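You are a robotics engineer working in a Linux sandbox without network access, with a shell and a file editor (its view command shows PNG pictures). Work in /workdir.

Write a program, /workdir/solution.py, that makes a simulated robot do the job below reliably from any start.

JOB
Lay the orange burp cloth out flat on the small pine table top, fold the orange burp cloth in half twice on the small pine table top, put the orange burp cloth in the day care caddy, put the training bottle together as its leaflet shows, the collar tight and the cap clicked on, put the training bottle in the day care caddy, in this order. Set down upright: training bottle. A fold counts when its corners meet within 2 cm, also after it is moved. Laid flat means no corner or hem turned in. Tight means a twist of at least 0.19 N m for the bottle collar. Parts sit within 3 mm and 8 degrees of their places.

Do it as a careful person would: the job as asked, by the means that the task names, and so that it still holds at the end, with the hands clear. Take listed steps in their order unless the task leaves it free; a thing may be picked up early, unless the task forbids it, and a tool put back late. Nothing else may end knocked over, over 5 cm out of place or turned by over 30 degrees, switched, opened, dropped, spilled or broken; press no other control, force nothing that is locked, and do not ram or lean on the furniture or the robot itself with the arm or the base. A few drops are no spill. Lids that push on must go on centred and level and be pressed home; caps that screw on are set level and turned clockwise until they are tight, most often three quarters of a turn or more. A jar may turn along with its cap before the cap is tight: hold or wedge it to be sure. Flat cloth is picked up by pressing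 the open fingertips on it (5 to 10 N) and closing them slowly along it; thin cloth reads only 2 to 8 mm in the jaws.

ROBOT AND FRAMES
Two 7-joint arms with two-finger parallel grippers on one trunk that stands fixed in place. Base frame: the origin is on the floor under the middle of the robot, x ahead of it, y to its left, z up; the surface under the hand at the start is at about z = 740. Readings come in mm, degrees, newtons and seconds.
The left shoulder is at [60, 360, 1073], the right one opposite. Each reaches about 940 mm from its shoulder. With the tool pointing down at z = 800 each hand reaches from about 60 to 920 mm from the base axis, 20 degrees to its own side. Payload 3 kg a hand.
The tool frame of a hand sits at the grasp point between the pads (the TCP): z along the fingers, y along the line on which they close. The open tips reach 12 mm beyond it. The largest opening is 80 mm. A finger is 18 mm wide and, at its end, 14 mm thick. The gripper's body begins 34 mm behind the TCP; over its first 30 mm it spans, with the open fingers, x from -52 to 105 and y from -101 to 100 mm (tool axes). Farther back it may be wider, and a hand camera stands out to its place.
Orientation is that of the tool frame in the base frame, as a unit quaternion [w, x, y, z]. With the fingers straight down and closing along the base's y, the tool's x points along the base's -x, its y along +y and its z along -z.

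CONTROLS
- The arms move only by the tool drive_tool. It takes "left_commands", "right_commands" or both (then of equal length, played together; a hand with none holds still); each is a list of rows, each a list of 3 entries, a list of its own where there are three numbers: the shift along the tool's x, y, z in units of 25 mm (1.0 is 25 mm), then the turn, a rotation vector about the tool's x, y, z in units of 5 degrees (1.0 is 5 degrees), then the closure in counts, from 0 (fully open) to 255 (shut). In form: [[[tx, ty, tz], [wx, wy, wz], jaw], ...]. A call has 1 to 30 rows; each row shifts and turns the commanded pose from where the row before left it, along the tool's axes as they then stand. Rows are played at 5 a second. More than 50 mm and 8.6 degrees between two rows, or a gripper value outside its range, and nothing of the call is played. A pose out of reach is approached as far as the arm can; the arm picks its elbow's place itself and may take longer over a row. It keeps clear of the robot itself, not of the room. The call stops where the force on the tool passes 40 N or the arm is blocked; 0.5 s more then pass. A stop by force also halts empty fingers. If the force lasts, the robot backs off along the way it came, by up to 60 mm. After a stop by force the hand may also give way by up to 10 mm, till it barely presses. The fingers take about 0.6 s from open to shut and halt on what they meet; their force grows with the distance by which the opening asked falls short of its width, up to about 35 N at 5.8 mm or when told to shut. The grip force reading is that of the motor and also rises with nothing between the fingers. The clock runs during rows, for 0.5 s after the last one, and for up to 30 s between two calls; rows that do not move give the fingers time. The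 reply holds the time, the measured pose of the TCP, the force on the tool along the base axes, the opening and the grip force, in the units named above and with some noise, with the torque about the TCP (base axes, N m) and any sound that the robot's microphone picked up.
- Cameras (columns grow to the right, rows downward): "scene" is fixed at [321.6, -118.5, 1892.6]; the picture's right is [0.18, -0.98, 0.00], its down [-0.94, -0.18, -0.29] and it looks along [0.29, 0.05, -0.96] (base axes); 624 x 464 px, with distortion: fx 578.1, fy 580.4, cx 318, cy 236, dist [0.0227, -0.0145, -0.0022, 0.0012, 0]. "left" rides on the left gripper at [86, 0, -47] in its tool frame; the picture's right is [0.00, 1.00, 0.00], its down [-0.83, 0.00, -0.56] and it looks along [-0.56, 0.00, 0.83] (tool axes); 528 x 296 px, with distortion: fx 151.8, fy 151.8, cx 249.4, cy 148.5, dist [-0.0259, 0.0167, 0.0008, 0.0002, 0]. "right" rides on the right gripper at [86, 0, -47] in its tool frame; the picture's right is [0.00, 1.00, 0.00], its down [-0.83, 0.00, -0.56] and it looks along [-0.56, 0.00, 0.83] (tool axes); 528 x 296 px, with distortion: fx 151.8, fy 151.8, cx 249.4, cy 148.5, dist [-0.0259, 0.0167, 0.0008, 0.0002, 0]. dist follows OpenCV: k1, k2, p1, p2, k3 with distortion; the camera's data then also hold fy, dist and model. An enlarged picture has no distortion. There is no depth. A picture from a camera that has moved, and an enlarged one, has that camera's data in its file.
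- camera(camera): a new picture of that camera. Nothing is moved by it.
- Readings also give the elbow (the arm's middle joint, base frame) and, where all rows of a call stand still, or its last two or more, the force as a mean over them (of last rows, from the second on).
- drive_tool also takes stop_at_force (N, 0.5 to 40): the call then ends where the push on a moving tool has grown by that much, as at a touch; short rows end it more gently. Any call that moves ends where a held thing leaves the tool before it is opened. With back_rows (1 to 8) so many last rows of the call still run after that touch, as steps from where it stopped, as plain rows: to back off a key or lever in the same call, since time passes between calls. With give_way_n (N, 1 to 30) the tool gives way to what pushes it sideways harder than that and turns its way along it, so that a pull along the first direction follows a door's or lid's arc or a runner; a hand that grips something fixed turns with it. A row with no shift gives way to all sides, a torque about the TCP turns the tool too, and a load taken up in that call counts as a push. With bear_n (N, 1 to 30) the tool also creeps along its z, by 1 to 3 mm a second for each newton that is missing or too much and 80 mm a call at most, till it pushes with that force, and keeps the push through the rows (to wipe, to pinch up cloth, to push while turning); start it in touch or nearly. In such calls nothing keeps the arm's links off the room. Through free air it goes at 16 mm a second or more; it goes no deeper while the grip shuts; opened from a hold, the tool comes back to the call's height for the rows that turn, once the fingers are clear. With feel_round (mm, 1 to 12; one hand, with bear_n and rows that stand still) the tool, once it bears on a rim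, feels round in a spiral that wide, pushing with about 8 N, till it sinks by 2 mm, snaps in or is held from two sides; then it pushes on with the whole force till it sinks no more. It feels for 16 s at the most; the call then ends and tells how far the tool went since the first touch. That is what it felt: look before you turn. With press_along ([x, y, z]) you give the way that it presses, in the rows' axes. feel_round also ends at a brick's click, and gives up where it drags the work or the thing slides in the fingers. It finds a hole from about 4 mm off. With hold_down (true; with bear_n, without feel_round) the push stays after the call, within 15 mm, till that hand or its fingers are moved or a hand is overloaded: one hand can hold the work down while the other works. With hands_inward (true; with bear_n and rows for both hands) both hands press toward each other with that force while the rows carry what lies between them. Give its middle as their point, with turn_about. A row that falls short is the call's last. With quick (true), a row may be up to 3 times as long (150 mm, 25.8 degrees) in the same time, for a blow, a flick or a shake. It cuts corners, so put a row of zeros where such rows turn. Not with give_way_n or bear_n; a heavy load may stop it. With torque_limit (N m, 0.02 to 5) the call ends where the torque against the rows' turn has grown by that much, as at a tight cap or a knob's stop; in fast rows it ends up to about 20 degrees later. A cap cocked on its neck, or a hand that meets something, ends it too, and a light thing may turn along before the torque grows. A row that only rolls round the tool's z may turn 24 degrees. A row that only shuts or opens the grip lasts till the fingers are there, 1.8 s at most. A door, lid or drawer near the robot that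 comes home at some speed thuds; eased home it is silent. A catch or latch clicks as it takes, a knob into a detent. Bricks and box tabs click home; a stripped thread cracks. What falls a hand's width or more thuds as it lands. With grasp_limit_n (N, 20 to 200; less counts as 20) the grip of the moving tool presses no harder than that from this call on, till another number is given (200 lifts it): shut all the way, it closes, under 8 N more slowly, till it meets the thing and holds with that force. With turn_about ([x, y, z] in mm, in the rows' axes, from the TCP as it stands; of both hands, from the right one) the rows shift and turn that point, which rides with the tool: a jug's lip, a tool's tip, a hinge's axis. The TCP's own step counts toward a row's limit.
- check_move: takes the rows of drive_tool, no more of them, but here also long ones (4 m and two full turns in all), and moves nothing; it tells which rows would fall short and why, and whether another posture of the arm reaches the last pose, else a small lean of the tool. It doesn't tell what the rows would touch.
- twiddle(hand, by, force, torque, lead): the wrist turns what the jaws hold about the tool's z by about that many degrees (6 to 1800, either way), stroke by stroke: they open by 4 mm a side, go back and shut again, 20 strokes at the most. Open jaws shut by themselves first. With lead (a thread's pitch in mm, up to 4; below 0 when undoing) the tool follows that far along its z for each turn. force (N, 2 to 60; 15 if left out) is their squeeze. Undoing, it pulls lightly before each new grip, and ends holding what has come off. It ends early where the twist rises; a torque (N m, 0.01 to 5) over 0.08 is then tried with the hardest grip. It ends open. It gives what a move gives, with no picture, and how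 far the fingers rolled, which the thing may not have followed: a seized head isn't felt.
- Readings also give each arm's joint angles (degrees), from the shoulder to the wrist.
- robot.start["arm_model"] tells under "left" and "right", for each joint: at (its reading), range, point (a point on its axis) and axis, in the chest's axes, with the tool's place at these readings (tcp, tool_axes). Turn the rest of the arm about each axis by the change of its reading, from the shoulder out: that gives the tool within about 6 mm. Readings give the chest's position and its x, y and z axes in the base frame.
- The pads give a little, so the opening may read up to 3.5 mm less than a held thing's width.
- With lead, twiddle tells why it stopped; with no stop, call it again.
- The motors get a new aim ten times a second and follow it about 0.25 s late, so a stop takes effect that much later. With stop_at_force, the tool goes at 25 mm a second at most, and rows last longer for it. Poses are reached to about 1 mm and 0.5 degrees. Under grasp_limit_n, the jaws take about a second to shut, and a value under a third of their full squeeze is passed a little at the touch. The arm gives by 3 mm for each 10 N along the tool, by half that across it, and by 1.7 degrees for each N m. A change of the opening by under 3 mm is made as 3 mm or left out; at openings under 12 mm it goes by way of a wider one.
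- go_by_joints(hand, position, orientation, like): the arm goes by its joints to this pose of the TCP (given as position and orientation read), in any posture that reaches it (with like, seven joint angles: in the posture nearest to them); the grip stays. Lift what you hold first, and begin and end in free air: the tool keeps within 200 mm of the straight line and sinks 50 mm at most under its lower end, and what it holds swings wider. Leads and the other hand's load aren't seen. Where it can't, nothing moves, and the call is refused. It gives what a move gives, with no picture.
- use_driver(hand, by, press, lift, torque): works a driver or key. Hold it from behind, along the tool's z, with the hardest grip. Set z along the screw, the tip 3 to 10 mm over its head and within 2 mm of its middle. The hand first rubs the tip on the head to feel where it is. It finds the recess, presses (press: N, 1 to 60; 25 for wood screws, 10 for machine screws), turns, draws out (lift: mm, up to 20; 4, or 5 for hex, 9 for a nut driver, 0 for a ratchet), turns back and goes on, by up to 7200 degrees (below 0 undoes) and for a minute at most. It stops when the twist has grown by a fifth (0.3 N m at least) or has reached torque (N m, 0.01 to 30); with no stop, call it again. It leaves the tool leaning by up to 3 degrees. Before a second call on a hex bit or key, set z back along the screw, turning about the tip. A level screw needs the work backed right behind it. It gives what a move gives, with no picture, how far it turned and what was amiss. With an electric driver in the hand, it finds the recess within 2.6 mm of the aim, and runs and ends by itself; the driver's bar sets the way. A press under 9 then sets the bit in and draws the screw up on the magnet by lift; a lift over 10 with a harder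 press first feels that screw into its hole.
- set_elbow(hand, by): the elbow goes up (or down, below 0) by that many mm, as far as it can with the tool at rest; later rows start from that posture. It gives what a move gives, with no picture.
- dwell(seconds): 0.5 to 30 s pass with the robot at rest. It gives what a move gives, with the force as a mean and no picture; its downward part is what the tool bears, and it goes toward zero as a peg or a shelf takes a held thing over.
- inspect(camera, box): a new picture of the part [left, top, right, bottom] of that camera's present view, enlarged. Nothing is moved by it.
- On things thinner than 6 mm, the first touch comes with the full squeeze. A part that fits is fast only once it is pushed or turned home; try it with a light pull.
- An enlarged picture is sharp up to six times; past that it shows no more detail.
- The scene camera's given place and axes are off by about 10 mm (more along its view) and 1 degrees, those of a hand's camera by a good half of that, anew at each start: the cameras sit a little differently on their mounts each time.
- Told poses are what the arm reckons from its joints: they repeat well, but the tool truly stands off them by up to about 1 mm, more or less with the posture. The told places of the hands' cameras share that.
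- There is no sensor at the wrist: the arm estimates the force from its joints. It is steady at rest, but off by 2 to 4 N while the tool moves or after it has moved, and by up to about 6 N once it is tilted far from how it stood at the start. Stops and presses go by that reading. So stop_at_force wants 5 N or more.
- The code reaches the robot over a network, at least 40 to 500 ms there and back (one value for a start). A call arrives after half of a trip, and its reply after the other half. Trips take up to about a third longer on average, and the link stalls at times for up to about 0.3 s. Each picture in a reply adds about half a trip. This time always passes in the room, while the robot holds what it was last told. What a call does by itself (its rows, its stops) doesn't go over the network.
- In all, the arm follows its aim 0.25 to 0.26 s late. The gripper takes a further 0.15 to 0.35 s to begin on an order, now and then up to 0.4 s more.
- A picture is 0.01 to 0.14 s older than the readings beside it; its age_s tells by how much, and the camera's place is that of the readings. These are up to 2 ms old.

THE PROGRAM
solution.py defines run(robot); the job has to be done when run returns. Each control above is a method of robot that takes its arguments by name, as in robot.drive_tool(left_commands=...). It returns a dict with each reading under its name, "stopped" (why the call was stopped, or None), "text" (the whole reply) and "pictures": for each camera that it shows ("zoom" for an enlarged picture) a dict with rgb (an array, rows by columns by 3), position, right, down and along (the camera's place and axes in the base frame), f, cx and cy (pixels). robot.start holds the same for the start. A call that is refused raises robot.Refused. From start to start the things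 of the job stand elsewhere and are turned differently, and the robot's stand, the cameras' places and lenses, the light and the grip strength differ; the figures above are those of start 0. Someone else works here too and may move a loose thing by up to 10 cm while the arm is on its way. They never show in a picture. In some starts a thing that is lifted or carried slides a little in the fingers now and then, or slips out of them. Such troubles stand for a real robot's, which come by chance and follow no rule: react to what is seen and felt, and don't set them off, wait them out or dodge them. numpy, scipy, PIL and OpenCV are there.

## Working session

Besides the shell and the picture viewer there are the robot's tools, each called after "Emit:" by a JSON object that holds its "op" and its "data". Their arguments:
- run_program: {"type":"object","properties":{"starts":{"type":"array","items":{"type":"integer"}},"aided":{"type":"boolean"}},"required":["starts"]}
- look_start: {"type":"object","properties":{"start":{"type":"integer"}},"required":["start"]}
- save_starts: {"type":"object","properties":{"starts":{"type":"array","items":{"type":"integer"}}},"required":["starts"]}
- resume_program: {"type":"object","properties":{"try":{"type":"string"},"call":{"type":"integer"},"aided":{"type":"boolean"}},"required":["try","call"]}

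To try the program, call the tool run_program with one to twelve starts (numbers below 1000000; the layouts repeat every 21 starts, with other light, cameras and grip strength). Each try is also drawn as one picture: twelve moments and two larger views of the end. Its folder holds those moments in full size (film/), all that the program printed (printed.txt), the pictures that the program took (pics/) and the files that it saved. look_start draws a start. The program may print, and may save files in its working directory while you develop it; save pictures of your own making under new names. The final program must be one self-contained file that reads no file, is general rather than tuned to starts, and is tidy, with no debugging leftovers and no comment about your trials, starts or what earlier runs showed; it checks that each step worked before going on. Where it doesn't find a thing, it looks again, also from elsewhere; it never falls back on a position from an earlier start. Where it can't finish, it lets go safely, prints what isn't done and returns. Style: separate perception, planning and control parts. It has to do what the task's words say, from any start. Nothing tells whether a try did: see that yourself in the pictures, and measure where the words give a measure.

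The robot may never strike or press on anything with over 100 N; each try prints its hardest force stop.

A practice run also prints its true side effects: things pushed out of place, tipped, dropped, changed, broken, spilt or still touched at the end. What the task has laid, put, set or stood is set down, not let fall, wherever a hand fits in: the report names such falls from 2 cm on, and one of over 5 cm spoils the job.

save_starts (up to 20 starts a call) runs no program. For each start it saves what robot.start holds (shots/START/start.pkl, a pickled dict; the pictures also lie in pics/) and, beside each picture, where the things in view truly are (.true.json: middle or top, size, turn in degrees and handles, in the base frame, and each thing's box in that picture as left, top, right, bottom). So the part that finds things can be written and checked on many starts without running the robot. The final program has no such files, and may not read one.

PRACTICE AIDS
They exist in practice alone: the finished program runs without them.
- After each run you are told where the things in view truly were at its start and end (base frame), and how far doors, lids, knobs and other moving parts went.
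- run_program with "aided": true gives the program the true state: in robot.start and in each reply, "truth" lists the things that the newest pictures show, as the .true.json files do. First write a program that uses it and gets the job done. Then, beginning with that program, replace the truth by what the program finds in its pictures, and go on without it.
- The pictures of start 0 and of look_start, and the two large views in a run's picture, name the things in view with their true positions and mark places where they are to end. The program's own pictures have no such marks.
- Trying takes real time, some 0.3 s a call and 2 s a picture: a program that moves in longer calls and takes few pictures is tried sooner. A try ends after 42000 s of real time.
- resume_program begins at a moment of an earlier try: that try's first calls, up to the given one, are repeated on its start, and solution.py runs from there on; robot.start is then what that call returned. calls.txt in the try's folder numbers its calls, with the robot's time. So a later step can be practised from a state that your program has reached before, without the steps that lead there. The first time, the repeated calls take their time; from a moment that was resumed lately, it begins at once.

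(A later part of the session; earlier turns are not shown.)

```bash
cd /workdir; cat src/80_bottle.py src/90_run.py
```

```text
# ======================================================================================
# The job: the bottle
# ======================================================================================

RELEASE_Z = {BAND: 782.5, RING: 817.5, VENT: 828.0, NIPPLE: 842.0, COLLAR: 830.0, CAP: 848.0}
TIGHT_Z = 855.7


class BottleWork:
    """Moves the bottle's parts with the left hand, puts them together, and packs the bottle with the right."""

    def __init__(self, station):
        self.station, self.arms, self.eyes, self.scene = station, station.arms, station.eyes, station.scene

    # ---------------------------------------------------------------- taking and leaving parts

    def hover_over(self, hand, part, pitches):
        """Brings the open hand over a part, looks again till the part is where it was thought; returns the grasp."""
        scene = self.scene
        for _ in range(5):
            place, handles = scene.places[part], scene.handles
            plan = plan_grasp(scene, hand, part, place, self.arms.pose(hand)[3], pitches,
                              handles if scene.ring_z(part) else None)
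            if plan is None or plan[1] < 1:
                raise Trouble(f"the {part.name} cannot be reached")
            grasp = plan[0]
            self.station.travel(hand, shifted(grasp, dz=100), GRIPS[part].opening)
            if not self.station.sight(hand, part):
                self.station.locate_parts([part])
            elif np.linalg.norm(scene.places[part] - place) < 8 and abs(wrap(scene.handles - handles, 0, 180)) < 12:
                return pose(scene.places[part], grasp[2], grasp[3], grasp[4:])
        raise Trouble(f"the {part.name} could not be pinned down")

    def take(self, hand, part, pitches=(0, 7, -7, 14, -14, 20, -20)):
        """Picks a part off the table; returns the pose in which it was gripped."""
        grip = GRIPS[part]
        for _ in range(3):
            grasp = self.hover_over(hand, part, pitches)
            above = max(TABLE_Z + part.height + TIP + 4 - grasp[2], 10.0)
            self.arms.move(hand, shifted(grasp, dz=above), step=25.0, tolerance=1.5)
            self.station.touch_down(hand, grasp[2], force=9.0, step=5.0)
            if self.arms.pose(hand)[2] < grasp[2] + 2.5:
                self.arms.set_opening([hand], 0.0, rows=3, grasp_limit_n=20)
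                if abs(self.arms.opening(hand) - grip.width) < 4:
                    self.station.load[hand] = part
                    self.arms.move(hand, shifted(grasp, dz=14), step=7.0)
                    return grasp
            self.arms.set_opening([hand], grip.opening)
            self.station.lift([hand], 100)
        raise Trouble(f"the {part.name} could not be gripped")

    def offset_in_hand(self, view, part):
        """How far the held part seems to sit from its place between the fingers; raises Dropped if it is gone."""
        here, grip = self.arms.pose(LEFT), GRIPS[part]
        seen, score = find_upright([view], [(part, here[2] - grip.height)], here[:2] - 24, here[:2] + 25, WHOLE_PICTURE)
        if self.arms.opening(LEFT) < 0.6 * grip.width:
            raise Dropped(f"the {part.name} slipped out of the hand")
        return np.linalg.norm(seen - here[:2]) if score > 0.1 else np.inf

    def set_down(self, part, place, pitch, handles):
        """Stands the held part on the table; handles is the bearing of the ring's handles less the hand's yaw."""
        plan = plan_grasp(self.scene, LEFT, part, place, self.arms.pose(LEFT)[3], [pitch])
        if plan is None:
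            raise Trouble(f"there is no way to set the {part.name} down")
        self.station.travel(LEFT, shifted(plan[0], dz=16), step=25.0)
        self.station.touch_down(LEFT, plan[0][2] + 0.3, force=6.0, step=2.5)
        self.arms.set_opening([LEFT], GRIPS[part].opening)
        self.station.load[LEFT] = None
        self.scene.places[part] = place
        if part is RING:
            self.scene.handles = plan[0][3] + handles
        self.station.lift([LEFT], 100)

    def find_dropped(self, hand, part):
        self.station.load[hand] = None
        self.arms.set_opening([hand], FULL_OPENING)
        self.station.lift([hand], 60)
        self.station.locate_parts([part])

    def shift(self, part, choose_place):
        """Moves a part to the place that choose_place gives, and sees that it stands there."""
        for _ in range(4):
            try:
                grasp = self.take(LEFT, part)
                self.set_down(part, choose_place(), grasp[4:] @ heading(grasp[3]), self.scene.handles - grasp[3])
                if self.station.sight(LEFT, part):
                    return
            except Dropped:
                pass
            self.find_dropped(LEFT, part)
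        raise Trouble(f"the {part.name} could not be moved")

    def clear_cloth_zone(self):
        for part in sorted(PARTS, key=lambda p: -p.height):
            if cloth_zone_gap(self.scene, part, self.scene.places[part]) < 0:
                self.shift(part, lambda: plan_parking(self.scene, part))
        self.station.rest(LEFT)

    # ---------------------------------------------------------------- putting the bottle together

    def look_at_bottle(self):
        """Notes where the bottle stands under the hand; returns the view, or None if it is not there."""
        place = self.scene.places[BOTTLE]
        view = self.eyes.look(LEFT, place, 45.0, (TABLE_Z, self.arms.pose(LEFT)[2] + 10))
        return view if self.station.note_part([view], BOTTLE, place - 20, place + 21, 0.3) else None

    def bring_over_bottle(self, part, yaw):
        """Carries the held part over the bottle; returns the pose there, or None if either of them has moved."""
        z = self.scene.stack_top + 22 + GRIPS[part].height
        for _ in range(3):
            place = self.scene.places[BOTTLE]
            self.station.travel(LEFT, pose(place, z, yaw), step=30.0)
            view = self.look_at_bottle()
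            if view is None or self.offset_in_hand(view, part) > 2.5:
                return None
            if np.linalg.norm(self.scene.places[BOTTLE] - place) < 6:
                return pose(self.scene.places[BOTTLE], z, yaw)
        return None

    def lower_onto_bottle(self, part, over):
        """Lowers the held part to its seat; returns whether it got there."""
        z = RELEASE_Z[part] + GRIPS[part].height
        self.arms.move(LEFT, shifted(over, dz=-16), step=8.0, tolerance=1.0)
        self.station.touch_down(LEFT, z + 6, force=7.0, step=4.0)
        self.station.touch_down(LEFT, z, force=6.0, step=1.5)
        return self.arms.pose(LEFT)[2] < z + 2.5

    def look_from_above(self, yaw):
        """Looks at the bottle with the empty hand over it, and for it if it has been moved."""
        for _ in range(3):
            self.station.travel(LEFT, pose(self.scene.places[BOTTLE], self.scene.stack_top + 70, yaw))
            view = self.look_at_bottle()
            if view is not None:
                return view
            self.station.locate_parts([BOTTLE])
        raise Trouble("the bottle was not found")

    def sits_right(self, part):
        """Whether a part that was let go sits on the bottle's axis at the height of its seat."""
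        view = self.look_from_above(middle_yaw(LEFT, self.scene.places[BOTTLE]))
        axis = self.scene.places[BOTTLE]
        seen, score = find_upright([view], [(part, SEAT_Z[part])], axis - 12, axis + 13)
        return score > 0.2 and np.linalg.norm(seen - axis) < 3.0

    def fit(self, part):
        """Takes a part from the table and puts it on the bottle."""
        grip = GRIPS[part]
        for _ in range(5):
            try:
                if plan_grasp(self.scene, LEFT, part, self.scene.places[part], 0.0, [0]) is None:
                    self.shift(part, lambda: plan_parking(self.scene, part, keep_cloth_zone=False))
                grasp = self.take(LEFT, part, [0])
                handles = self.scene.handles - grasp[3]
                middle = middle_yaw(LEFT, self.scene.places[BOTTLE])
                over = self.bring_over_bottle(part, middle + (150.0 if part is COLLAR else 0.0))
                if over is not None and self.lower_onto_bottle(part, over):
                    break
                self.station.lift([LEFT], max(10.0, self.scene.stack_top + 22 + grip.height - self.arms.pose(LEFT)[2]))
                self.set_down(part, self.scene.places[part], 0.0, handles)
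            except Dropped:
                self.find_dropped(LEFT, part)
            self.look_from_above(middle_yaw(LEFT, self.scene.places[BOTTLE]))
        else:
            raise Trouble(f"the {part.name} could not be put on the bottle")
        del self.scene.places[part]
        self.station.load[LEFT] = None
        if part is COLLAR:
            self.arms.hold([LEFT], 3, bear_n=10)
            self.roll(300.0, 12.0, bear_n=10)
            self.arms.hold([LEFT], 2, bear_n=3)
        self.arms.set_opening([LEFT], grip.width + (7 if part is COLLAR else 16))
        self.scene.fitted += (part,)
        self.station.lift([LEFT], self.scene.stack_top + 30 - self.arms.pose(LEFT)[2])
        if part is COLLAR:
            self.screw_collar_tight()
        if part is CAP:
            self.press_cap_home()
        if not self.sits_right(part):
            raise Trouble(f"the {part.name} does not sit right on the bottle")

    def roll(self, degrees, per_row, **options):
        """Turns the left hand clockwise, seen from above; returns why it stopped, or None."""
        rows = int(np.ceil(degrees / per_row))
        return self.arms.drive({LEFT: [((0, 0, 0), (0, 0, degrees / rows), 0.0)] * rows}, **options)

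    def screw_collar_tight(self):
        """Twists the collar by its boss under a 30 N press till the bottle turns along, which takes about 0.35 N m."""
        yaw = middle_yaw(LEFT, self.scene.places[BOTTLE]) + 75.0
        self.look_from_above(yaw)
        for _ in range(8):
            place, handles = self.scene.places[BOTTLE], self.scene.handles
            self.arms.asked_opening[LEFT] = 50.0
            self.arms.move(LEFT, pose(place, 884.0, yaw), step=20.0, tolerance=1.5)
            self.station.touch_down(LEFT, TIGHT_Z + 7, force=7.0, step=5.0)
            self.arms.hold([LEFT], 3, bear_n=6)
            self.arms.set_opening([LEFT], 0.0, rows=2, grasp_limit_n=200)
            self.arms.hold([LEFT], 5, bear_n=30)
            stopped = self.roll(140.0, 5.0, bear_n=30, torque_limit=1.0)
            pressed, z = self.arms.readings["left_force"][2] > 24 and not stopped, self.arms.pose(LEFT)[2]
            self.arms.hold([LEFT], 3, bear_n=4)
            self.arms.set_opening([LEFT], 54.0)
            self.station.lift([LEFT], 40.0)
            self.look_from_above(yaw)
            if pressed and wrap(handles - self.scene.handles, 70.0, 180.0) > 25:
                if z > TIGHT_Z + 2.6:
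                    raise Trouble("the collar has jammed on its thread")
                return
        raise Trouble("the collar did not come tight")

    def press_cap_home(self):
        """Presses on the cap with the shut fingertips till it clicks."""
        home = SEAT_Z[CAP] + CAP.height + TIP
        here = self.arms.pose(LEFT)
        self.arms.set_opening([LEFT], 0.0)
        self.arms.move(LEFT, pose(here, home + 14, here[3]), step=8.0)
        for force in (8, 18, 30, 30):
            self.arms.hold([LEFT], 5, bear_n=force)
        clicked = self.arms.pose(LEFT)[2] < home + 2
        self.station.lift([LEFT], 50)
        if not clicked:
            raise Trouble("the cap did not click on")

    def assemble(self):
        self.station.rest(RIGHT)
        self.shift(BOTTLE, lambda: plan_bench(self.scene))
        for part in PARTS[1:]:
            self.fit(part)
        self.scene.places[WHOLE] = self.scene.places.pop(BOTTLE)

    # ---------------------------------------------------------------- packing it

    def pack(self):
        """Lifts the finished bottle by the foot of its cap and stands it in the caddy."""
        station = self.station
        for _ in range(3):
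            station.rest(LEFT)
            station.locate_caddy()
            release = plan_standing_in(self.scene.caddy, station.look_into_caddy())
            try:
                self.take(RIGHT, WHOLE, [release[4]])
                station.travel(RIGHT, shifted(release, dz=CADDY_RIM_Z + 20 - CADDY_FLOOR_Z), step=20.0)
                self.arms.move(RIGHT, shifted(release, dz=30), step=12.0)
                station.touch_down(RIGHT, release[2] + 8, force=6.0, step=5.0)
                station.touch_down(RIGHT, release[2] - 4, force=5.0, step=1.5)
                break
            except Dropped:
                self.find_dropped(RIGHT, WHOLE)
        else:
            raise Trouble("the bottle could not be carried to the caddy")
        self.arms.set_opening([RIGHT], GRIPS[WHOLE].opening)
        station.load[RIGHT] = None
        station.lift([RIGHT], 110)
        self.scene.places[WHOLE] = release[:2]
        if not station.sight(RIGHT, WHOLE):
            raise Trouble("the bottle does not stand upright in the caddy")


# ======================================================================================
# The job
# ======================================================================================

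STEPS = ("lay the cloth out flat", "fold the cloth in half twice", "put the cloth in the caddy",
         "put the bottle together", "put the bottle in the caddy")


def do_job(station, done):
    """Does the steps in their order and adds each one to done once it has been seen to have worked."""
    station.survey()
    cloth, bottle = ClothWork(station), BottleWork(station)
    bottle.clear_cloth_zone()
    for step, action in zip(STEPS, (cloth.lay_flat, cloth.fold, cloth.pack, bottle.assemble, bottle.pack)):
        action()
        done.append(step)
    station.rest(LEFT, RIGHT)


def run(robot):
    station, done = Station(robot), []
    try:
        do_job(station, done)
    except (Trouble, robot.Refused) as trouble:
        with suppress(robot.Refused):
            station.let_go()
        print(f"Stopped: {trouble}.")
    left = [step for step in STEPS if step not in done]
    print("Not done: " + "; ".join(left) + "." if left else "The job is done.")
```

```bash
cd /workdir; cat src/30_vision.py src/40_things.py
```

```text
# ======================================================================================
# Perception: cameras and colours
# ======================================================================================

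@dataclass(frozen=True)
class Colour:
    """A sector in the plane of log(red/green) and log(blue/green), with the pine top at its origin."""
    hue: float
    spread: float
    weakest: float
    strongest: float = 9.0


def ramp(value, threshold, width):
    return np.clip(0.5 + (value - threshold) / width, 0, 1)


class Grid:
    """A level lattice of points over a rectangle; the first index runs along x, the second along y."""

    def __init__(self, low, high, pitch):
        self.low, self.pitch = np.array(low, float), pitch
        steps = [np.arange(a, b, pitch) for a, b in zip(low, high)]
        self.xy = np.stack(np.meshgrid(*steps, indexing="ij"), -1)

    @classmethod
    def around(cls, centre, half, pitch):
        return cls(np.asarray(centre)[:2] - half, np.asarray(centre)[:2] + half + pitch / 2, pitch)

    def locate(self, pixels):
        """Positions of OpenCV's (column, row) points in an image over this grid."""
        return self.low + self.pitch * np.asarray(pixels, float).reshape(-1, 2)[:, ::-1]

    def best(self, scores):
        """The position and the value of the highest score."""
        index = np.unravel_index(np.nan_to_num(scores, nan=-1e9).argmax(), scores.shape)
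        return self.xy[index], scores[index]


class View:
    """A hand camera's picture. mount is the camera's error of place and turn, wood the pine top's tint."""

    def __init__(self, picture, mount=np.zeros(6), wood=np.zeros(2)):
        told = np.array([picture["right"], picture["down"], picture["along"]], float)
        self.axes = Rotation.from_rotvec(mount[3:], degrees=True).as_matrix() @ told
        self.centre = picture["pose"][:3] - (TCP_IN_CAMERA + mount[:3]) @ self.axes
        self.focal = np.array([picture["f"], picture.get("fy", picture["f"])], float)
        self.principal = np.array([picture["cx"], picture["cy"]], float)
        self.distortion = np.array(picture.get("dist", np.zeros(5)), float)
        self.rgb, self.wood = np.asarray(picture["rgb"], np.float32), wood

    @cached_property
    def log_colour(self):
        return np.log(cv2.GaussianBlur(self.rgb, (0, 0), 0.7) + 6.0)

    @cached_property
    def tint(self):
        return (self.log_colour[..., [0, 2]] - self.log_colour[..., [1]] - self.wood).astype(np.float32)

    def likeness(self, colour):
        """For each pixel, from 0 to 1, how well it has that colour."""
        strength = np.linalg.norm(self.tint, axis=2)
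        off_hue = np.abs(wrap(np.degrees(np.arctan2(self.tint[..., 1], self.tint[..., 0])) - colour.hue))
        return (ramp(strength, colour.weakest, colour.weakest) * ramp(-strength, -colour.strongest, 0.15)
                * ramp(-off_hue, -colour.spread, 15.0))

    @cached_property
    def wooden(self):
        """For each pixel, from 0 to 1, how well it looks like the pine top."""
        tinted = ramp(-np.linalg.norm(self.tint, axis=2), -0.16, 0.1)
        light = self.log_colour[..., 1]
        usual = np.percentile(light[tinted >= min(0.5, tinted.max())], 70)
        return tinted * ramp(light, usual - 0.4, 0.5)

    @cached_property
    def cloth(self):
        """For each pixel, from 0 to 1, how well it looks like the cloth: redder than pine, whatever its sheen."""
        red, blue = self.tint[..., 0], self.tint[..., 1]
        redness = red + 0.38 * blue
        glaring = ramp(np.exp(self.log_colour[..., 0]), 215, 20) * self.likeness(Colour(-55, 35, 0.2))
        return np.maximum(ramp(redness, 0.095, 0.08) * ramp(-redness, -0.5, 0.1) * ramp(-blue, -0.28, 0.1), glaring)

    def project(self, xy, z):
        """Pixels of the points xy (..., 2) at height z; far off the picture for points that are out of view."""
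        local = (xy - self.centre[:2]) @ self.axes[:, :2].T + np.multiply.outer(z - self.centre[2], self.axes[:, 2])
        depth = np.maximum(local[..., 2], 1e-3)
        x, y = np.clip(local[..., 0] / depth, -3, 3), np.clip(local[..., 1] / depth, -3, 3)
        k1, k2, p1, p2, k3 = self.distortion
        r2 = x * x + y * y
        gain = 1 + r2 * (k1 + r2 * (k2 + r2 * k3))
        bent = np.stack([x * gain + 2 * p1 * x * y + p2 * (r2 + 2 * x * x),
                         y * gain + p1 * (r2 + 2 * y * y) + 2 * p2 * x * y], -1)
        return bent * self.focal + self.principal

    def sample(self, image, xy, z=TABLE_Z, lowest=BEYOND_FINGERS):
        """The values of image at the points xy (..., 2) at height z; NaN where the camera cannot see them."""
        pixels = self.project(xy, z).astype(np.float32)
        rows = max(1, int(self.principal[1] + lowest * self.focal[1]))
        values = cv2.remap(np.ascontiguousarray(image[:rows], np.float32), pixels.reshape(-1, pixels.shape[-2], 2),
                           None, cv2.INTER_LINEAR, borderValue=(np.nan,) * 4)
        return values.reshape(pixels.shape[:-1] + image.shape[2:])


def find_wood_tint(pictures):
    """The commonest warm tint straight under the camera, which is that of the pine top."""
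    views = [View(picture) for picture in pictures]
    tints = np.concatenate([v.sample(v.tint, Grid.around(v.centre + [120, 0, 0], 250, 4.0).xy).reshape(-1, 2)
                            for v in views])
    tints = tints[np.isfinite(tints[:, 0])]
    warm = tints[(tints[:, 1] < -0.18) & (tints[:, 0] < 0.36)]
    if len(warm) < 500:
        raise Trouble("a hand camera does not see the pine table")
    tint = np.median(warm, axis=0)
    for _ in range(5):
        tint = np.mean(tints[np.linalg.norm(tints - tint, axis=1) < 0.1], axis=0)
    return tint


def blur_within(values, valid, sigma):
    weight = cv2.GaussianBlur(valid.astype(np.float32), (0, 0), sigma)
    return cv2.GaussianBlur(np.where(valid, values, 0).astype(np.float32), (0, 0), sigma) / (weight + 1e-6)


def find_mount_shift(pictures):
    """How far the black finger pads stand off their usual place before the camera, in pictures of the open hand."""
    top, left = int(pictures[0]["cy"]) + 15, int(pictures[0]["cx"]) - 135
    bright = np.max([np.mean(p["rgb"], axis=2) for p in pictures], axis=0)[top:top + 115, left:left + 270]
    dark = ndimage.binary_opening(bright < 0.47 * np.median(bright), iterations=2)
    blobs = sorted(cv2.findContours(dark.astype(np.uint8), cv2.RETR_EXTERNAL, cv2.CHAIN_APPROX_NONE)[0],
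                   key=cv2.contourArea)[-2:]
    if len(blobs) < 2 or cv2.contourArea(blobs[0]) < 350:
        raise Trouble("a hand camera does not see its finger pads")
    moments = [cv2.moments(cv2.convexHull(blob)) for blob in blobs]
    pixels = np.array([[m["m10"] / m["m00"] + left, m["m01"] / m["m00"] + top] for m in moments])
    view = View(pictures[0])
    slopes = cv2.undistortPoints((pixels - view.principal)[:, None] / view.focal, np.eye(3), view.distortion)[:, 0]
    depth = PAD_SPACING / np.linalg.norm(slopes[0] - slopes[1])
    return depth * np.append(slopes.mean(0), 1.0) - PADS_IN_CAMERA


def plane_motion(picture, xy):
    """How the table points xy seem to move for each degree that the camera is turned on its mount, (..., 2, 3)."""
    view = View(picture)
    rays = np.dstack([xy - view.centre[:2], np.full(xy.shape[:2], TABLE_Z - view.centre[2])]) @ view.axes.T
    columns = []
    for change in np.eye(6)[3:] * 0.1:
        moved = View(picture, change)
        aims = rays @ moved.axes
        seen_at = moved.centre[:2] + aims[..., :2] * (TABLE_Z - moved.centre[2]) / aims[..., 2:]
        columns.append((seen_at - xy) / 0.1)
    return np.stack(columns, -1)


def find_mount_error(pictures, wood):
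    """How the camera really sits on its hand; its turn is the one at which the table looks alike from all poses."""
    views = [View(picture, wood=wood) for picture in pictures]
    grid = Grid.around(views[0].centre + [100, 0, 0], 360, 3.0)
    motions = [plane_motion(picture, grid.xy) for picture in pictures]
    prior = np.eye(3) / 0.6 ** 2
    mount = np.append(find_mount_shift(pictures), np.zeros(3))
    for sigma in (4, 4, 4, 2, 2, 2, 1, 1, 1, 1):
        details, slopes, usable = [], [], []
        for picture, view in zip(pictures, views):
            planes = View(picture, mount).sample(np.dstack([view.tint, view.log_colour[..., 1]]), grid.xy)
            wooden = np.linalg.norm(planes[..., :2], axis=2) < 0.17
            if sigma > 2:
                valid, values = np.isfinite(planes[..., 0]), wooden * 0.3
                near_wood = cv2.GaussianBlur(wooden.astype(np.float32), (0, 0), 3 * sigma) > 0.6
            else:
                valid, values = ndimage.binary_erosion(wooden, iterations=2), planes[..., 2]
                near_wood = valid
            details.append(blur_within(values, valid, sigma) - blur_within(values, valid, 3 * sigma))
            slopes.append(np.stack(np.gradient(details[-1], grid.pitch), -1))
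            usable.append(ndimage.binary_erosion(valid, iterations=2 * sigma) & near_wood)
        normal, pull = np.zeros((3, 3)), np.zeros(3)
        for a, b in combinations(range(len(pictures)), 2):
            both = usable[a] & usable[b]
            if both.sum() < 100:
                continue
            miss = (details[a] - details[b])[both]
            change = np.einsum("ni,nij->nj", (slopes[a] + slopes[b])[both] / 2, motions[a][both] - motions[b][both])
            weight = 1 / (miss ** 2 + 4 * np.median(miss ** 2) + 1e-9) / (4 * sigma ** 2)
            normal += change.T @ (change * weight[:, None])
            pull += change.T @ (miss * weight)
        mount[3:] += np.linalg.solve(normal + prior, pull - prior @ mount[3:])
    return mount


class Eyes:
    """Takes calibrated pictures with the hand cameras."""

    SIZE = np.array([528, 296])

    def __init__(self, robot, arms):
        self.robot, self.arms = robot, arms
        self.calibration = {}

    def picture(self, hand, box=None):
        reply = self.robot.camera(camera=hand) if box is None else self.robot.inspect(camera=hand, box=box)
        return {**reply["pictures"][hand if box is None else "zoom"], "pose": self.arms.pose(hand)}

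    def calibrate(self, hand, pictures):
        """Learns a camera from pictures of the table; returns them as views."""
        wood = find_wood_tint(pictures)
        self.calibration[hand] = (find_mount_error(pictures, wood), wood, pictures[0])
        return [View(picture, *self.calibration[hand][:2]) for picture in pictures]

    def look(self, hand, xy=None, half=None, heights=(TABLE_Z,)):
        """The whole view, or the part of it that holds a rectangle about xy at these heights."""
        mount, wood, sample = self.calibration[hand]
        if xy is None:
            return View(self.picture(hand), mount, wood)
        here = self.arms.pose(hand)
        right, down, along = CAMERA_AXES @ tool_axes(here).T
        whole = View({**sample, "pose": here, "right": right, "down": down, "along": along}, mount)
        corners = np.asarray(xy) + half * np.array([[1, 1], [1, -1], [-1, 1], [-1, -1]])
        pixels = np.clip(np.concatenate([whole.project(corners, z) for z in heights]), 0, self.SIZE)
        size = self.SIZE * np.clip(np.max(np.ptp(pixels, axis=0) / self.SIZE), 1 / 6, 1)
        low = np.clip((pixels.min(0) + pixels.max(0) - size) / 2, 0, self.SIZE - size)
        return View(self.picture(hand, [int(v) for v in (*low, *(low + size))]), mount, wood)


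# ======================================================================================
# Perception: the things of the job
# ======================================================================================

TABLE_SIZE = np.array([720.0, 935.0])
CADDY_SIZE, CADDY_RIM_Z, CADDY_FLOOR_Z, CADDY_WALL = np.array([340.0, 210.0]), 800.0, 744.0, 4.0
LEAFLET_SIZE, LEAFLET_HEIGHT = np.array([192.0, 420.0]), 265.0
CLOTH_SIZE = np.array([272.0, 372.0])
CADDY, PAPER = Colour(120, 22, 0.33, 0.8), Colour(112, 35, 0.18, 0.65)


@dataclass(frozen=True)
class Part:
    """A round part of the bottle. profile lists (radius, height) pairs; span is its farthest reach from its axis."""
    name: str
    colour: Colour
    profile: tuple
    span: float
    height: float


BOTTLE = Part("bottle", Colour(115, 30, 0.13, 0.42), ((32, 0), (32, 4), (28.8, 76), (20.7, 98)), 32, 98)
BAND = Part("name band", Colour(3, 25, 0.35), ((32.7, 0), (32.7, 18)), 33, 18)
RING = Part("handle ring", Colour(-141, 30, 0.25), ((30, 0), (30, 5)), 58, 34)
VENT = Part("air vent", Colour(130, 20, 0.6), ((16.5, 0), (20.5, 10), (20.5, 12), (11.5, 22)), 21, 22)
NIPPLE = Part("nipple", Colour(-70, 18, 0.19), ((20.5, 0), (20.5, 2.5), (5.7, 34)), 21, 37)
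COLLAR = Part("collar", Colour(75, 20, 0.55), ((26.2, 0), (26.2, 18), (22.4, 24)), 27, 24)
CAP = Part("cap", Colour(66, 25, 0.22, 0.82), ((25.5, 0), (25.5, 12), (17, 43)), 27, 43)
PARTS = (BOTTLE, BAND, RING, VENT, NIPPLE, COLLAR, CAP)
SEAT_Z = {BAND: 744.0, RING: 818.0, VENT: 828.0, NIPPLE: 840.0, COLLAR: 825.5, CAP: 844.0}
WHOLE = Part("training bottle", BOTTLE.colour, ((32, 0), (33, 22), (30, 83), (26, 116), (17, 147)), 58, 147)


@dataclass
class Box:
    """A level rectangle."""
    centre: np.ndarray
    size: np.ndarray
    yaw: float = 0.0

    def point(self, along, across):
        """The point at these fractions, from -1 to 1, of the half size."""
        return self.centre + turned(np.stack(np.broadcast_arrays(along, across), -1) * self.size / 2, self.yaw)

    def distance(self, xy):
        """How far points lie outside the rectangle; below 0 inside it."""
        beyond = np.abs(turned(np.asarray(xy) - self.centre, -self.yaw)) - self.size / 2
        return np.linalg.norm(np.maximum(beyond, 0), axis=-1) + np.minimum(beyond.max(-1), 0)

    @property
    def corners(self):
        return self.point(np.array([-1, 1, 1, -1]), np.array([-1, -1, 1, 1]))

    @property
    def low(self):
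        return self.corners.min(0)

    @property
    def high(self):
        return self.corners.max(0)


def mean_of_seen(values, least, axis=-1):
    """The mean of the values that are not NaN; NaN where those are fewer than least."""
    seen = np.isfinite(values).sum(axis)
    return np.where(seen >= least, np.nansum(values, axis) / np.maximum(seen, 1), np.nan)


def top_view(views, images, grid, z=TABLE_Z):
    """The mean of the views' images over a grid; NaN where no view reaches."""
    return mean_of_seen(np.array([view.sample(image, grid.xy, z) for view, image in zip(views, images)]), 1, axis=0)


def blurred(view, image, xy, z, millimetres):
    sigma = millimetres * view.focal[0] / np.linalg.norm(view.centre - [*xy, z])
    return cv2.GaussianBlur(image.astype(np.float32), (0, 0), max(sigma, 0.3))


def edge_contrast(view, image, points, normals, z, margin, lowest=BEYOND_FINGERS):
    """The mean drop of image across an outline of points (..., n, 2) with outward normals."""
    contrast = (view.sample(image, points - margin * normals, z, lowest)
                - view.sample(image, points + margin * normals, z, lowest))
    return mean_of_seen(contrast, 0.6 * points.shape[-2])


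def find_step(profile, positions):
    """Where a profile rises most steeply, and by how much."""
    rise = np.nan_to_num(np.convolve(profile, [1, 1, 1, 0, -1, -1, -1], "same") / 3)
    rise[:3] = rise[-3:] = 0
    peak = rise.argmax()
    weights = np.maximum(rise - 0.5 * rise[peak], 0) * (np.abs(np.arange(len(rise)) - peak) < 4)
    return np.sum(weights * positions) / max(weights.sum(), 1e-9), rise[peak]


def find_table(views):
    """The pine top, from its front edge and its left edge."""
    grid = Grid((120, -520), (1000, 620), 2.0)
    wood = top_view(views, [view.wooden for view in views], grid)
    middle = np.abs(grid.xy[0, :, 1]) < 280
    front, front_step = find_step(mean_of_seen(wood[:, middle], 40), grid.xy[:, 0, 0])
    near = (grid.xy[:, 0, 0] > front + 10) & (grid.xy[:, 0, 0] < front + 380)
    left, left_step = find_step(-mean_of_seen(wood[near][:, grid.xy[0, :, 1] > 150], 40, axis=0),
                                grid.xy[0, grid.xy[0, :, 1] > 150, 1])
    if min(front_step, left_step) < 0.3:
        return None
    return Box(np.array([front, left]) + TABLE_SIZE * [0.5, -0.5], TABLE_SIZE)


def find_front_edge(view, table, y):
    """The x of the table's front edge, from a close view of its bare stretches near y."""
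    grid = Grid((table.low[0] - 20, y - 140), (table.low[0] + 20, y + 140), 0.8)
    covered = np.nan_to_num(view.sample(view.cloth, grid.xy)).max(0) > 0.5
    wood = view.sample(view.wooden, grid.xy)[:, ~ndimage.binary_dilation(covered, iterations=12)]
    edge, step = find_step(mean_of_seen(wood, 20), grid.xy[:, 0, 0])
    return edge if step > 0.3 else table.low[0]


def fit_box(views, images, start, outline, z, reach, swing):
    """Shifts and turns the rectangle start till the images drop along outline: (fractions, outward normals)."""
    box, (fractions, normals) = start, outline
    for pitch, turn in ((8.0, 3.0), (2.0, 1.0), (0.7, 0.3)):
        grid, margin = Grid.around(box.centre, reach, pitch), max(pitch, 2.0)
        smooth = [blurred(view, image, box.centre, z, 0.6 * margin) for view, image in zip(views, images)]
        fits = []
        for yaw in box.yaw + np.arange(-swing, swing + turn / 2, turn):
            points = grid.xy[..., None, :] + turned(fractions * box.size / 2, yaw)
            scores = [edge_contrast(view, image, points, turned(normals, yaw), z, margin)
                      for view, image in zip(views, smooth)]
            fits.append((*grid.best(mean_of_seen(np.array(scores), (len(views) + 1) // 2, axis=0)), yaw))
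        centre, score, yaw = max(fits, key=lambda fit: np.nan_to_num(fit[1]))
        box, reach, swing = Box(centre, box.size, yaw), 1.5 * pitch, turn
    return box if score > 0.2 else None


def sides(*spans):
    """The outline for fit_box from (outward normal, from, to) for each side that is to be used."""
    points = [np.array(normal) + np.outer(np.linspace(a, b, int(12 * (b - a)) + 2), np.abs(normal[::-1]))
              for normal, a, b in spans]
    return np.concatenate(points), np.concatenate([np.tile(s[0], (len(p), 1)) for s, p in zip(spans, points)])


def find_caddy(views, table):
    images = [view.likeness(CADDY) for view in views]
    grid = Grid(table.low, table.high, 5.0)
    filled = ndimage.uniform_filter(np.nan_to_num(top_view(views, images, grid, CADDY_RIM_Z)), CADDY_SIZE // 5,
                                    mode="constant")
    start = Box(grid.best(np.where(grid.xy[..., 1] < table.centre[1] - 100, filled, 0))[0], CADDY_SIZE)
    outline = sides(((0, 1), -0.8, 0.8), ((0, -1), -0.8, 0.8), ((1, 0), -0.7, 0.7), ((-1, 0), -0.7, 0.7))
    return fit_box(views, images, start, outline, CADDY_RIM_Z, 56.0, 24.0)


def find_leaflet(views, table):
    """The footprint of the standing leaflet, from its lower front edge."""
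    start = Box(table.centre + [200.0, 0.0], LEAFLET_SIZE)
    outline = sides(((-1, 0), -0.98, 0.98), ((0, 1), -0.95, -0.8), ((0, -1), -0.95, -0.8))
    return fit_box(views, [view.likeness(PAPER) for view in views], start, outline, TABLE_Z, 160.0, 21.0)


def outline_match(view, image, part, places, base_z, margin, lowest=BEYOND_FINGERS):
    """How well image draws the outline of a part that stands at base_z, for each of its places (..., 2)."""
    radii, heights = np.array(part.profile, float).T
    drop = view.centre[2] - base_z
    gains = drop / np.maximum(drop - heights, 1.0)
    normals = heading(np.arange(0.0, 360.0, 15.0)).T
    offsets = places - view.centre[:2]
    outermost = (gains * ((offsets @ normals.T)[..., None] + radii)).argmax(-1)
    rim = view.centre[:2] + gains[outermost, None] * (offsets[..., None, :] + radii[outermost, None] * normals)
    return edge_contrast(view, image, rim, normals, base_z, margin, lowest)


def find_upright(views, marks, low, high, lowest=BEYOND_FINGERS, taken=()):
    """The axis of a stack of (part, base height) between low and high, away from taken places, and how well it fits."""
    layers = [(view, view.likeness(part.colour), part, z) for view in views for part, z in marks]
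    grid = Grid(low, high, 4.0)
    for margin in (4.0, 1.5):
        middle = grid.xy.mean((0, 1))
        scores = [outline_match(view, blurred(view, image, middle, z, 0.6 * margin), part, grid.xy, z, margin, lowest)
                  for view, image, part, z in layers]
        scores = mean_of_seen(np.array(scores), (len(layers) + 1) // 2, axis=0)
        for place in taken:
            scores[np.linalg.norm(grid.xy - place, axis=2) < 18] = np.nan
        place, score = grid.best(scores)
        grid = Grid.around(place, 5.0, 0.25)
    return place, np.nan_to_num(score)


def find_handles(views, place, base_z=TABLE_Z):
    """The direction of the ring's handles, as a bearing."""
    angles, scores = np.arange(0.0, 180.0, 2.0), []
    for view in views:
        image = blurred(view, view.likeness(RING.colour), place, base_z, 1.5)
        scores += [view.sample(image, place + radius * heading(angles).T, base_z + height)
                   for radius, height in ((36, 4), (-36, 4), (42, 6), (-42, 6))]
    return angles[np.nan_to_num(scores).sum(0).argmax()]


@dataclass
class Cloth:
    """The cloth as seen from above. Its corners run near right, far right, far left, near left."""
    outline: np.ndarray
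    area: float
    box: Box
    corners: np.ndarray


def find_cloth(view, centre, half, places, z=TABLE_Z + 3):
    """The cloth, if all of it is in view within half of centre; places tells where parts of a like colour stand."""
    grid = Grid.around(centre, half, 1.0)
    likeness = view.sample(view.cloth, grid.xy, z)
    for part in {BAND, NIPPLE} & set(places):
        likeness[np.linalg.norm(grid.xy - places[part], axis=2) < part.span + 8] *= 0
    mask = cv2.morphologyEx((np.nan_to_num(likeness) > 0.5).astype(np.uint8), cv2.MORPH_OPEN, np.ones((3, 3)))
    mask = cv2.morphologyEx(mask, cv2.MORPH_CLOSE, cv2.getStructuringElement(cv2.MORPH_ELLIPSE, (13, 13)))
    contours = cv2.findContours(mask, cv2.RETR_EXTERNAL, cv2.CHAIN_APPROX_NONE)[0]
    contour = max(contours, key=cv2.contourArea, default=None)
    if contour is None or cv2.contourArea(contour) < 0.1 * CLOTH_SIZE.prod():
        return None
    unseen = ndimage.binary_dilation(np.isnan(likeness), iterations=3, border_value=1)
    if unseen[contour[:, 0, 1], contour[:, 0, 0]].any():
        return None
    outline = grid.locate(contour)
    middle, size, angle = cv2.minAreaRect(outline.astype(np.float32))
    yaw = wrap(angle, period=90.0)
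    box = Box(np.array(middle), np.array(size if abs(wrap(angle - yaw, period=180.0)) < 45 else size[::-1]), yaw)
    return Cloth(outline, cv2.contourArea(contour), box, find_corners(outline))


def find_corners(outline):
    """The ends of the longest diagonal and the points farthest from it on either side."""
    hull = cv2.convexHull(outline.astype(np.float32))[:, 0].astype(float)
    lengths = np.linalg.norm(hull[:, None] - hull, axis=2)
    first, second = hull[list(np.unravel_index(lengths.argmax(), lengths.shape))]
    aside = (hull - first) @ turned(second - first, 90.0)
    corners = np.array([first, hull[aside.argmin()], second, hull[aside.argmax()]])
    offsets = corners - corners.mean(0)
    return np.roll(corners, -np.argmin([abs(wrap(bearing(o) + 135.0)) for o in offsets]), axis=0)


def find_hem(view, start, direction, width):
    """How far the cloth reaches from start in a direction, as a mean over a band of that width."""
    steps = np.arange(0.0, 150.0, 0.5)
    points = start + turned(np.stack(np.meshgrid(steps, np.arange(-width / 2, width / 2, 0.5)), -1), direction)
    covered = np.nan_to_num(view.sample(view.cloth, points, TABLE_Z + 2, WHOLE_PICTURE)) > 0.5
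    return np.mean((ndimage.binary_opening(covered, iterations=2) * steps).max(1))


def cloth_has_moved(view, cloth, centre):
    """Whether the cloth's outline near centre differs from what it was."""
    grid = Grid.around(centre, 90.0, 3.0)
    seen = view.sample(view.cloth, grid.xy, TABLE_Z + 3)
    known = np.zeros(seen.shape, np.uint8)
    cv2.fillPoly(known, [np.round((cloth.outline - grid.low) / grid.pitch).astype(np.int32)[:, ::-1]], 1)
    missing = ndimage.binary_erosion(known, iterations=3, border_value=1) & (seen < 0.2)
    extra = ~ndimage.binary_dilation(known, iterations=8) & (seen > 0.8)
    return ndimage.binary_opening(missing | extra, iterations=1).sum() * grid.pitch ** 2 > 500
```

```bash
cd /workdir; cat dev/wrap.py dev/whole.py dev/layouts.py dev/use.sh dev/st.sh dev/bl.sh; ls dev
```

```text
"""dev wrapper: logging, truth checks, step selection"""
from devlib import *
import cv2,traceback
K=build(); globals().update({k:v for k,v in K.__dict__.items() if not k.startswith('__')})
NM=dict(zip(PARTS,['training bottle','name band','handle ring','air vent','bottle nipple','bottle collar','travel cap']))
R=None
def fmt(a):
    if isinstance(a,np.ndarray): return np.array2string(a,precision=1,suppress_small=True).replace('\n','')
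    if isinstance(a,(float,np.floating)): return '%.2f'%a
    if isinstance(a,(tuple,list)): return '('+' '.join(map(fmt,a))+')'
    if isinstance(a,Part): return a.name
    if isinstance(a,Box): return 'Box%s%s%.1f'%(fmt(a.centre),fmt(a.size),a.yaw)
    if isinstance(a,Cloth): return '%.3f %s %s'%(a.area/CLOTH_SIZE.prod(),fmt(a.box),str(a.corners.round().astype(int).tolist()).replace(' ',''))
    if isinstance(a,(str,int,bool,np.bool_)) or a is None: return str(a)
    return '.'
def log(*a):
    t=' '.join(x for x in map(fmt,a) if x not in('.','(.)','(. .)')); print('#',t,file=R.f,flush=True); print(R.n,t,file=open('steps.log','a'))
def trace(owner,name,after=None,enter=False):
    fn=getattr(owner,name)
    def w(*a,**k):
        if enter: log('>',name,*a)
        try: r=fn(*a,**k)
        except Trouble as e: log('!',name,*a,str(e)); raise
        log(name,*a,'->',r,*([after(r,*a,**k)] if after else [])); return r
    setattr(owner,name,w)
def true_part(p):
    t=R.truth.get(NM[p]); return t and (np.array(t['centre'][:2]),t['foot_top_z'][0],t['tilt'])
def part_err(r,views,m,*_,**k):
    t=true_part(m[0][0]); return t and ('err',r[0]-t[0],'tz',t[1],'tilt',t[2])
def cloth_truth(*a):
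    t=R.truth.get('orange burp cloth')
    if not t: return ''
    C=np.array(t['own_corners']); d=lambda i,j:int(round(np.linalg.norm(C[i]-C[j])))
    return 'TRUE %s top %d %s gaps %s'%(str(C.round().astype(int).tolist()).replace(' ',''),t['top_z'],t['lies_open'],[d(0,1),d(3,2)]+[max(d(i,j) for i in range(4) for j in range(i))])
def setup(robot):
    global R
    R=Proxy(robot)
    trace(K,'find_upright',part_err); trace(K,'find_handles',lambda *a:(R.truth.get('handle ring',{}).get('yaw'),R.truth.get('bottle collar',{}).get('foot_top_z')))
    trace(Arms,'can_follow')
    for n in('find_table','find_caddy','find_leaflet','plan_parking','plan_bench','find_hem'): trace(K,n)
    trace(K,'find_cloth',cloth_truth); trace(K,'find_front_edge',lambda *a:('true',R.truth['small pine table top']['top'][0]-360.))
    for c in (BottleWork,getattr(K,'ClothWork',None)):
        for n in list(vars(c)) if c else []:
            if not n.startswith('_') and callable(getattr(c,n)) and n not in('look_at_bottle','look','check_fold','lies_flat','slide','measure_overhang','scoop_at_edge','fold'): trace(c,n)
    trace(Station,'let_go',enter=True)
    return R
def keep(st,tag):
    pickle.dump(dict(cal=st.eyes.calibration,scene=st.scene.__dict__|{'places':{p.name:v for p,v in st.scene.places.items()},'fitted':[p.name for p in st.scene.fitted],**{k:getattr(st.scene,k).__dict__ for k in('table','caddy','leaflet')}},asked=st.arms.asked_opening,n=R.n),open(f'state_{tag}.pk','wb')); log('KEEP',tag,R.n)
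def restore(st,f):
    d=pickle.load(open(f,'rb')); s=d['scene']; st.eyes.calibration=d['cal']; st.arms.asked_opening=d['asked']
    s.pop('stack_top',0); st.scene=Scene(**{**s,'fitted':tuple(p for p in PARTS if p.name in s.get('fitted',())),'places':{p:s['places'][p.name] for p in (*PARTS,WHOLE) if p.name in s['places']},**{k:Box(**s[k]) for k in('table','caddy','leaflet')}})
def pop():
    q=json.load(open('/workdir/dev/queue.json')); json.dump(q[1:],open('/workdir/dev/queue.json','w')); return q[0]
def res(*a):
    print(os.path.basename(os.getcwd())[:3],*[fmt(x) if not isinstance(x,(dict,)) else x for x in a],file=open('/workdir/dev/results.txt','a'))
def resume(robot,run,tag):
    st=Station(setup(robot)); restore(st,f'/workdir/runs/{run}/state_{tag}.pk'); st.arms.readings.update(R.dwell(seconds=0.5)); return st
SC=[]
def snap(P=None,hf=200):
    """zoomed scene picture about P; returns the true corners"""
    if not SC: SC.append(R.camera(camera='scene')['pictures']['scene'])
    s=SC[0]; P=np.array(R.truth['orange burp cloth']['centre'] if P is None else P,float)-s['position']; d=P@s['along']
    u,v=s['cx']+s['f']*(P@s['right'])/d,s['cy']+s['f']*(P@s['down'])/d; h=s['f']*hf/d
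    R.inspect(camera='scene',box=[int(max(0,u-h*1.34)),int(max(0,v-h)),int(min(624,u+h*1.34)),int(min(464,v+h))])
    return np.array(R.truth['orange burp cloth']['own_corners'])
def ints(a): return str(np.round(a).astype(int).tolist()).replace(' ','')
from wrap import *
import wrap
def keeping(cls,name,tag):
    fn=getattr(cls,name)
    def w(s,*a,**k):
        r=fn(s,*a,**k); keep(s.station,tag if not a else a[0].name.split()[-1]); return r
    setattr(cls,name,w)
def hooks():
    for c,n,t in((BottleWork,'clear_cloth_zone','cleared'),(ClothWork,'lay_flat','flat'),(ClothWork,'fold_once','fold1'),(ClothWork,'fold_again','fold2'),(ClothWork,'pack','packed'),(BottleWork,'fit',''),(BottleWork,'assemble','assembled')): keeping(c,n,t)
def run(robot):
    R=setup(robot); hooks(); K.run(R)
import json,glob,numpy as np
def load(s):
    T={}
    for f in sorted(glob.glob(f'/workdir/shots/{s}/pics/*.true.json')):
        for t in json.load(open(f))['things']: T.setdefault(t['name'],t)
    return T
if __name__=='__main__':
  for s in range(21):
    T=load(s); c=np.array(T['small pine table top']['top'][:2])
    cl=np.array(T['orange burp cloth']['own_corners'])[:,:2]
    P=' '.join(f"{n.split()[-1][:4]}({T[n]['centre'][0]-c[0]:.0f},{T[n]['centre'][1]-c[1]:.0f})" for n in ['training bottle','name band','handle ring','air vent','bottle nipple','bottle collar','travel cap','bottle leaflet'] if n in T)
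    print(s,c.astype(int),'c0',(cl[0]-c).astype(int),'c2',(cl[2]-c).astype(int),'r0=%d'%np.hypot(*(cl[0]+[17,22]-[60,-360])),P, T.get('bottle leaflet',{}).get('yaw'))
#!/bin/bash
# use.sh NAME: point solution.py at a dev module; use.sh final: build the self-contained file
if [ "$1" = final ]; then cat /workdir/src/*.py > /workdir/solution.py; else printf "import sys; sys.path.insert(0,'/workdir/dev')\nfrom $1 import run\n" > /workdir/solution.py; fi
#!/bin/bash
# st.sh run from-pattern [exclude-regex]
for d in /workdir/runs/$1*; do echo "== $(basename $d)"; sed -n "/${2:-KEEP cleared}/,\$p" $d/steps.log | grep -Ev "press |KEEP|${3:-zzzz}" | sed -E 's/find_cloth \[[^]]*\] (\[[^]]*\]|450.00) (750.00 )?-> /C /' | cut -c1-${W:-200}; done
#!/bin/bash
# bl.sh RUN [from] [exclude]: compact bottle log
for d in /workdir/runs/$1*; do echo "== $(basename $d)"; sed -n "/${2:-.}/,\$p" $d/steps.log | grep -Ev "KEEP|${3:-zzzz}" | sed -E 's/(find_upright .*\)) \[[^]]*\] \[[^]]*\] (2.00 )?->/\1 ->/; s/find_upright/U/; s/find_handles \[[^]]*\]/H/; s/\.00//g; s/  +/ /g; s/find_cloth \[[^]]*\] (\[[^]]*\]|450) (750 )?-> /C /' | cut -c1-${W:-150}; done
__pycache__
asm.py
bl.sh
cl.sh
clothx.py
collect.py
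devlib.py
e1.py
e2.py
e3.py
e4.py
ed.py
f2.py
last.sh
layouts.py
lib0.py
mont.py
plot.py
q.py
queue.json
quiet.txt
results.txt
sheet.py
show.sh
st.sh
t_cal.py
t_col.py
t_pad.py
t_prof.py
t_prof2.py
t_scene.py
t_top.py
t_true.py
t_w.py
use.sh
whole.py
wrap.py
```

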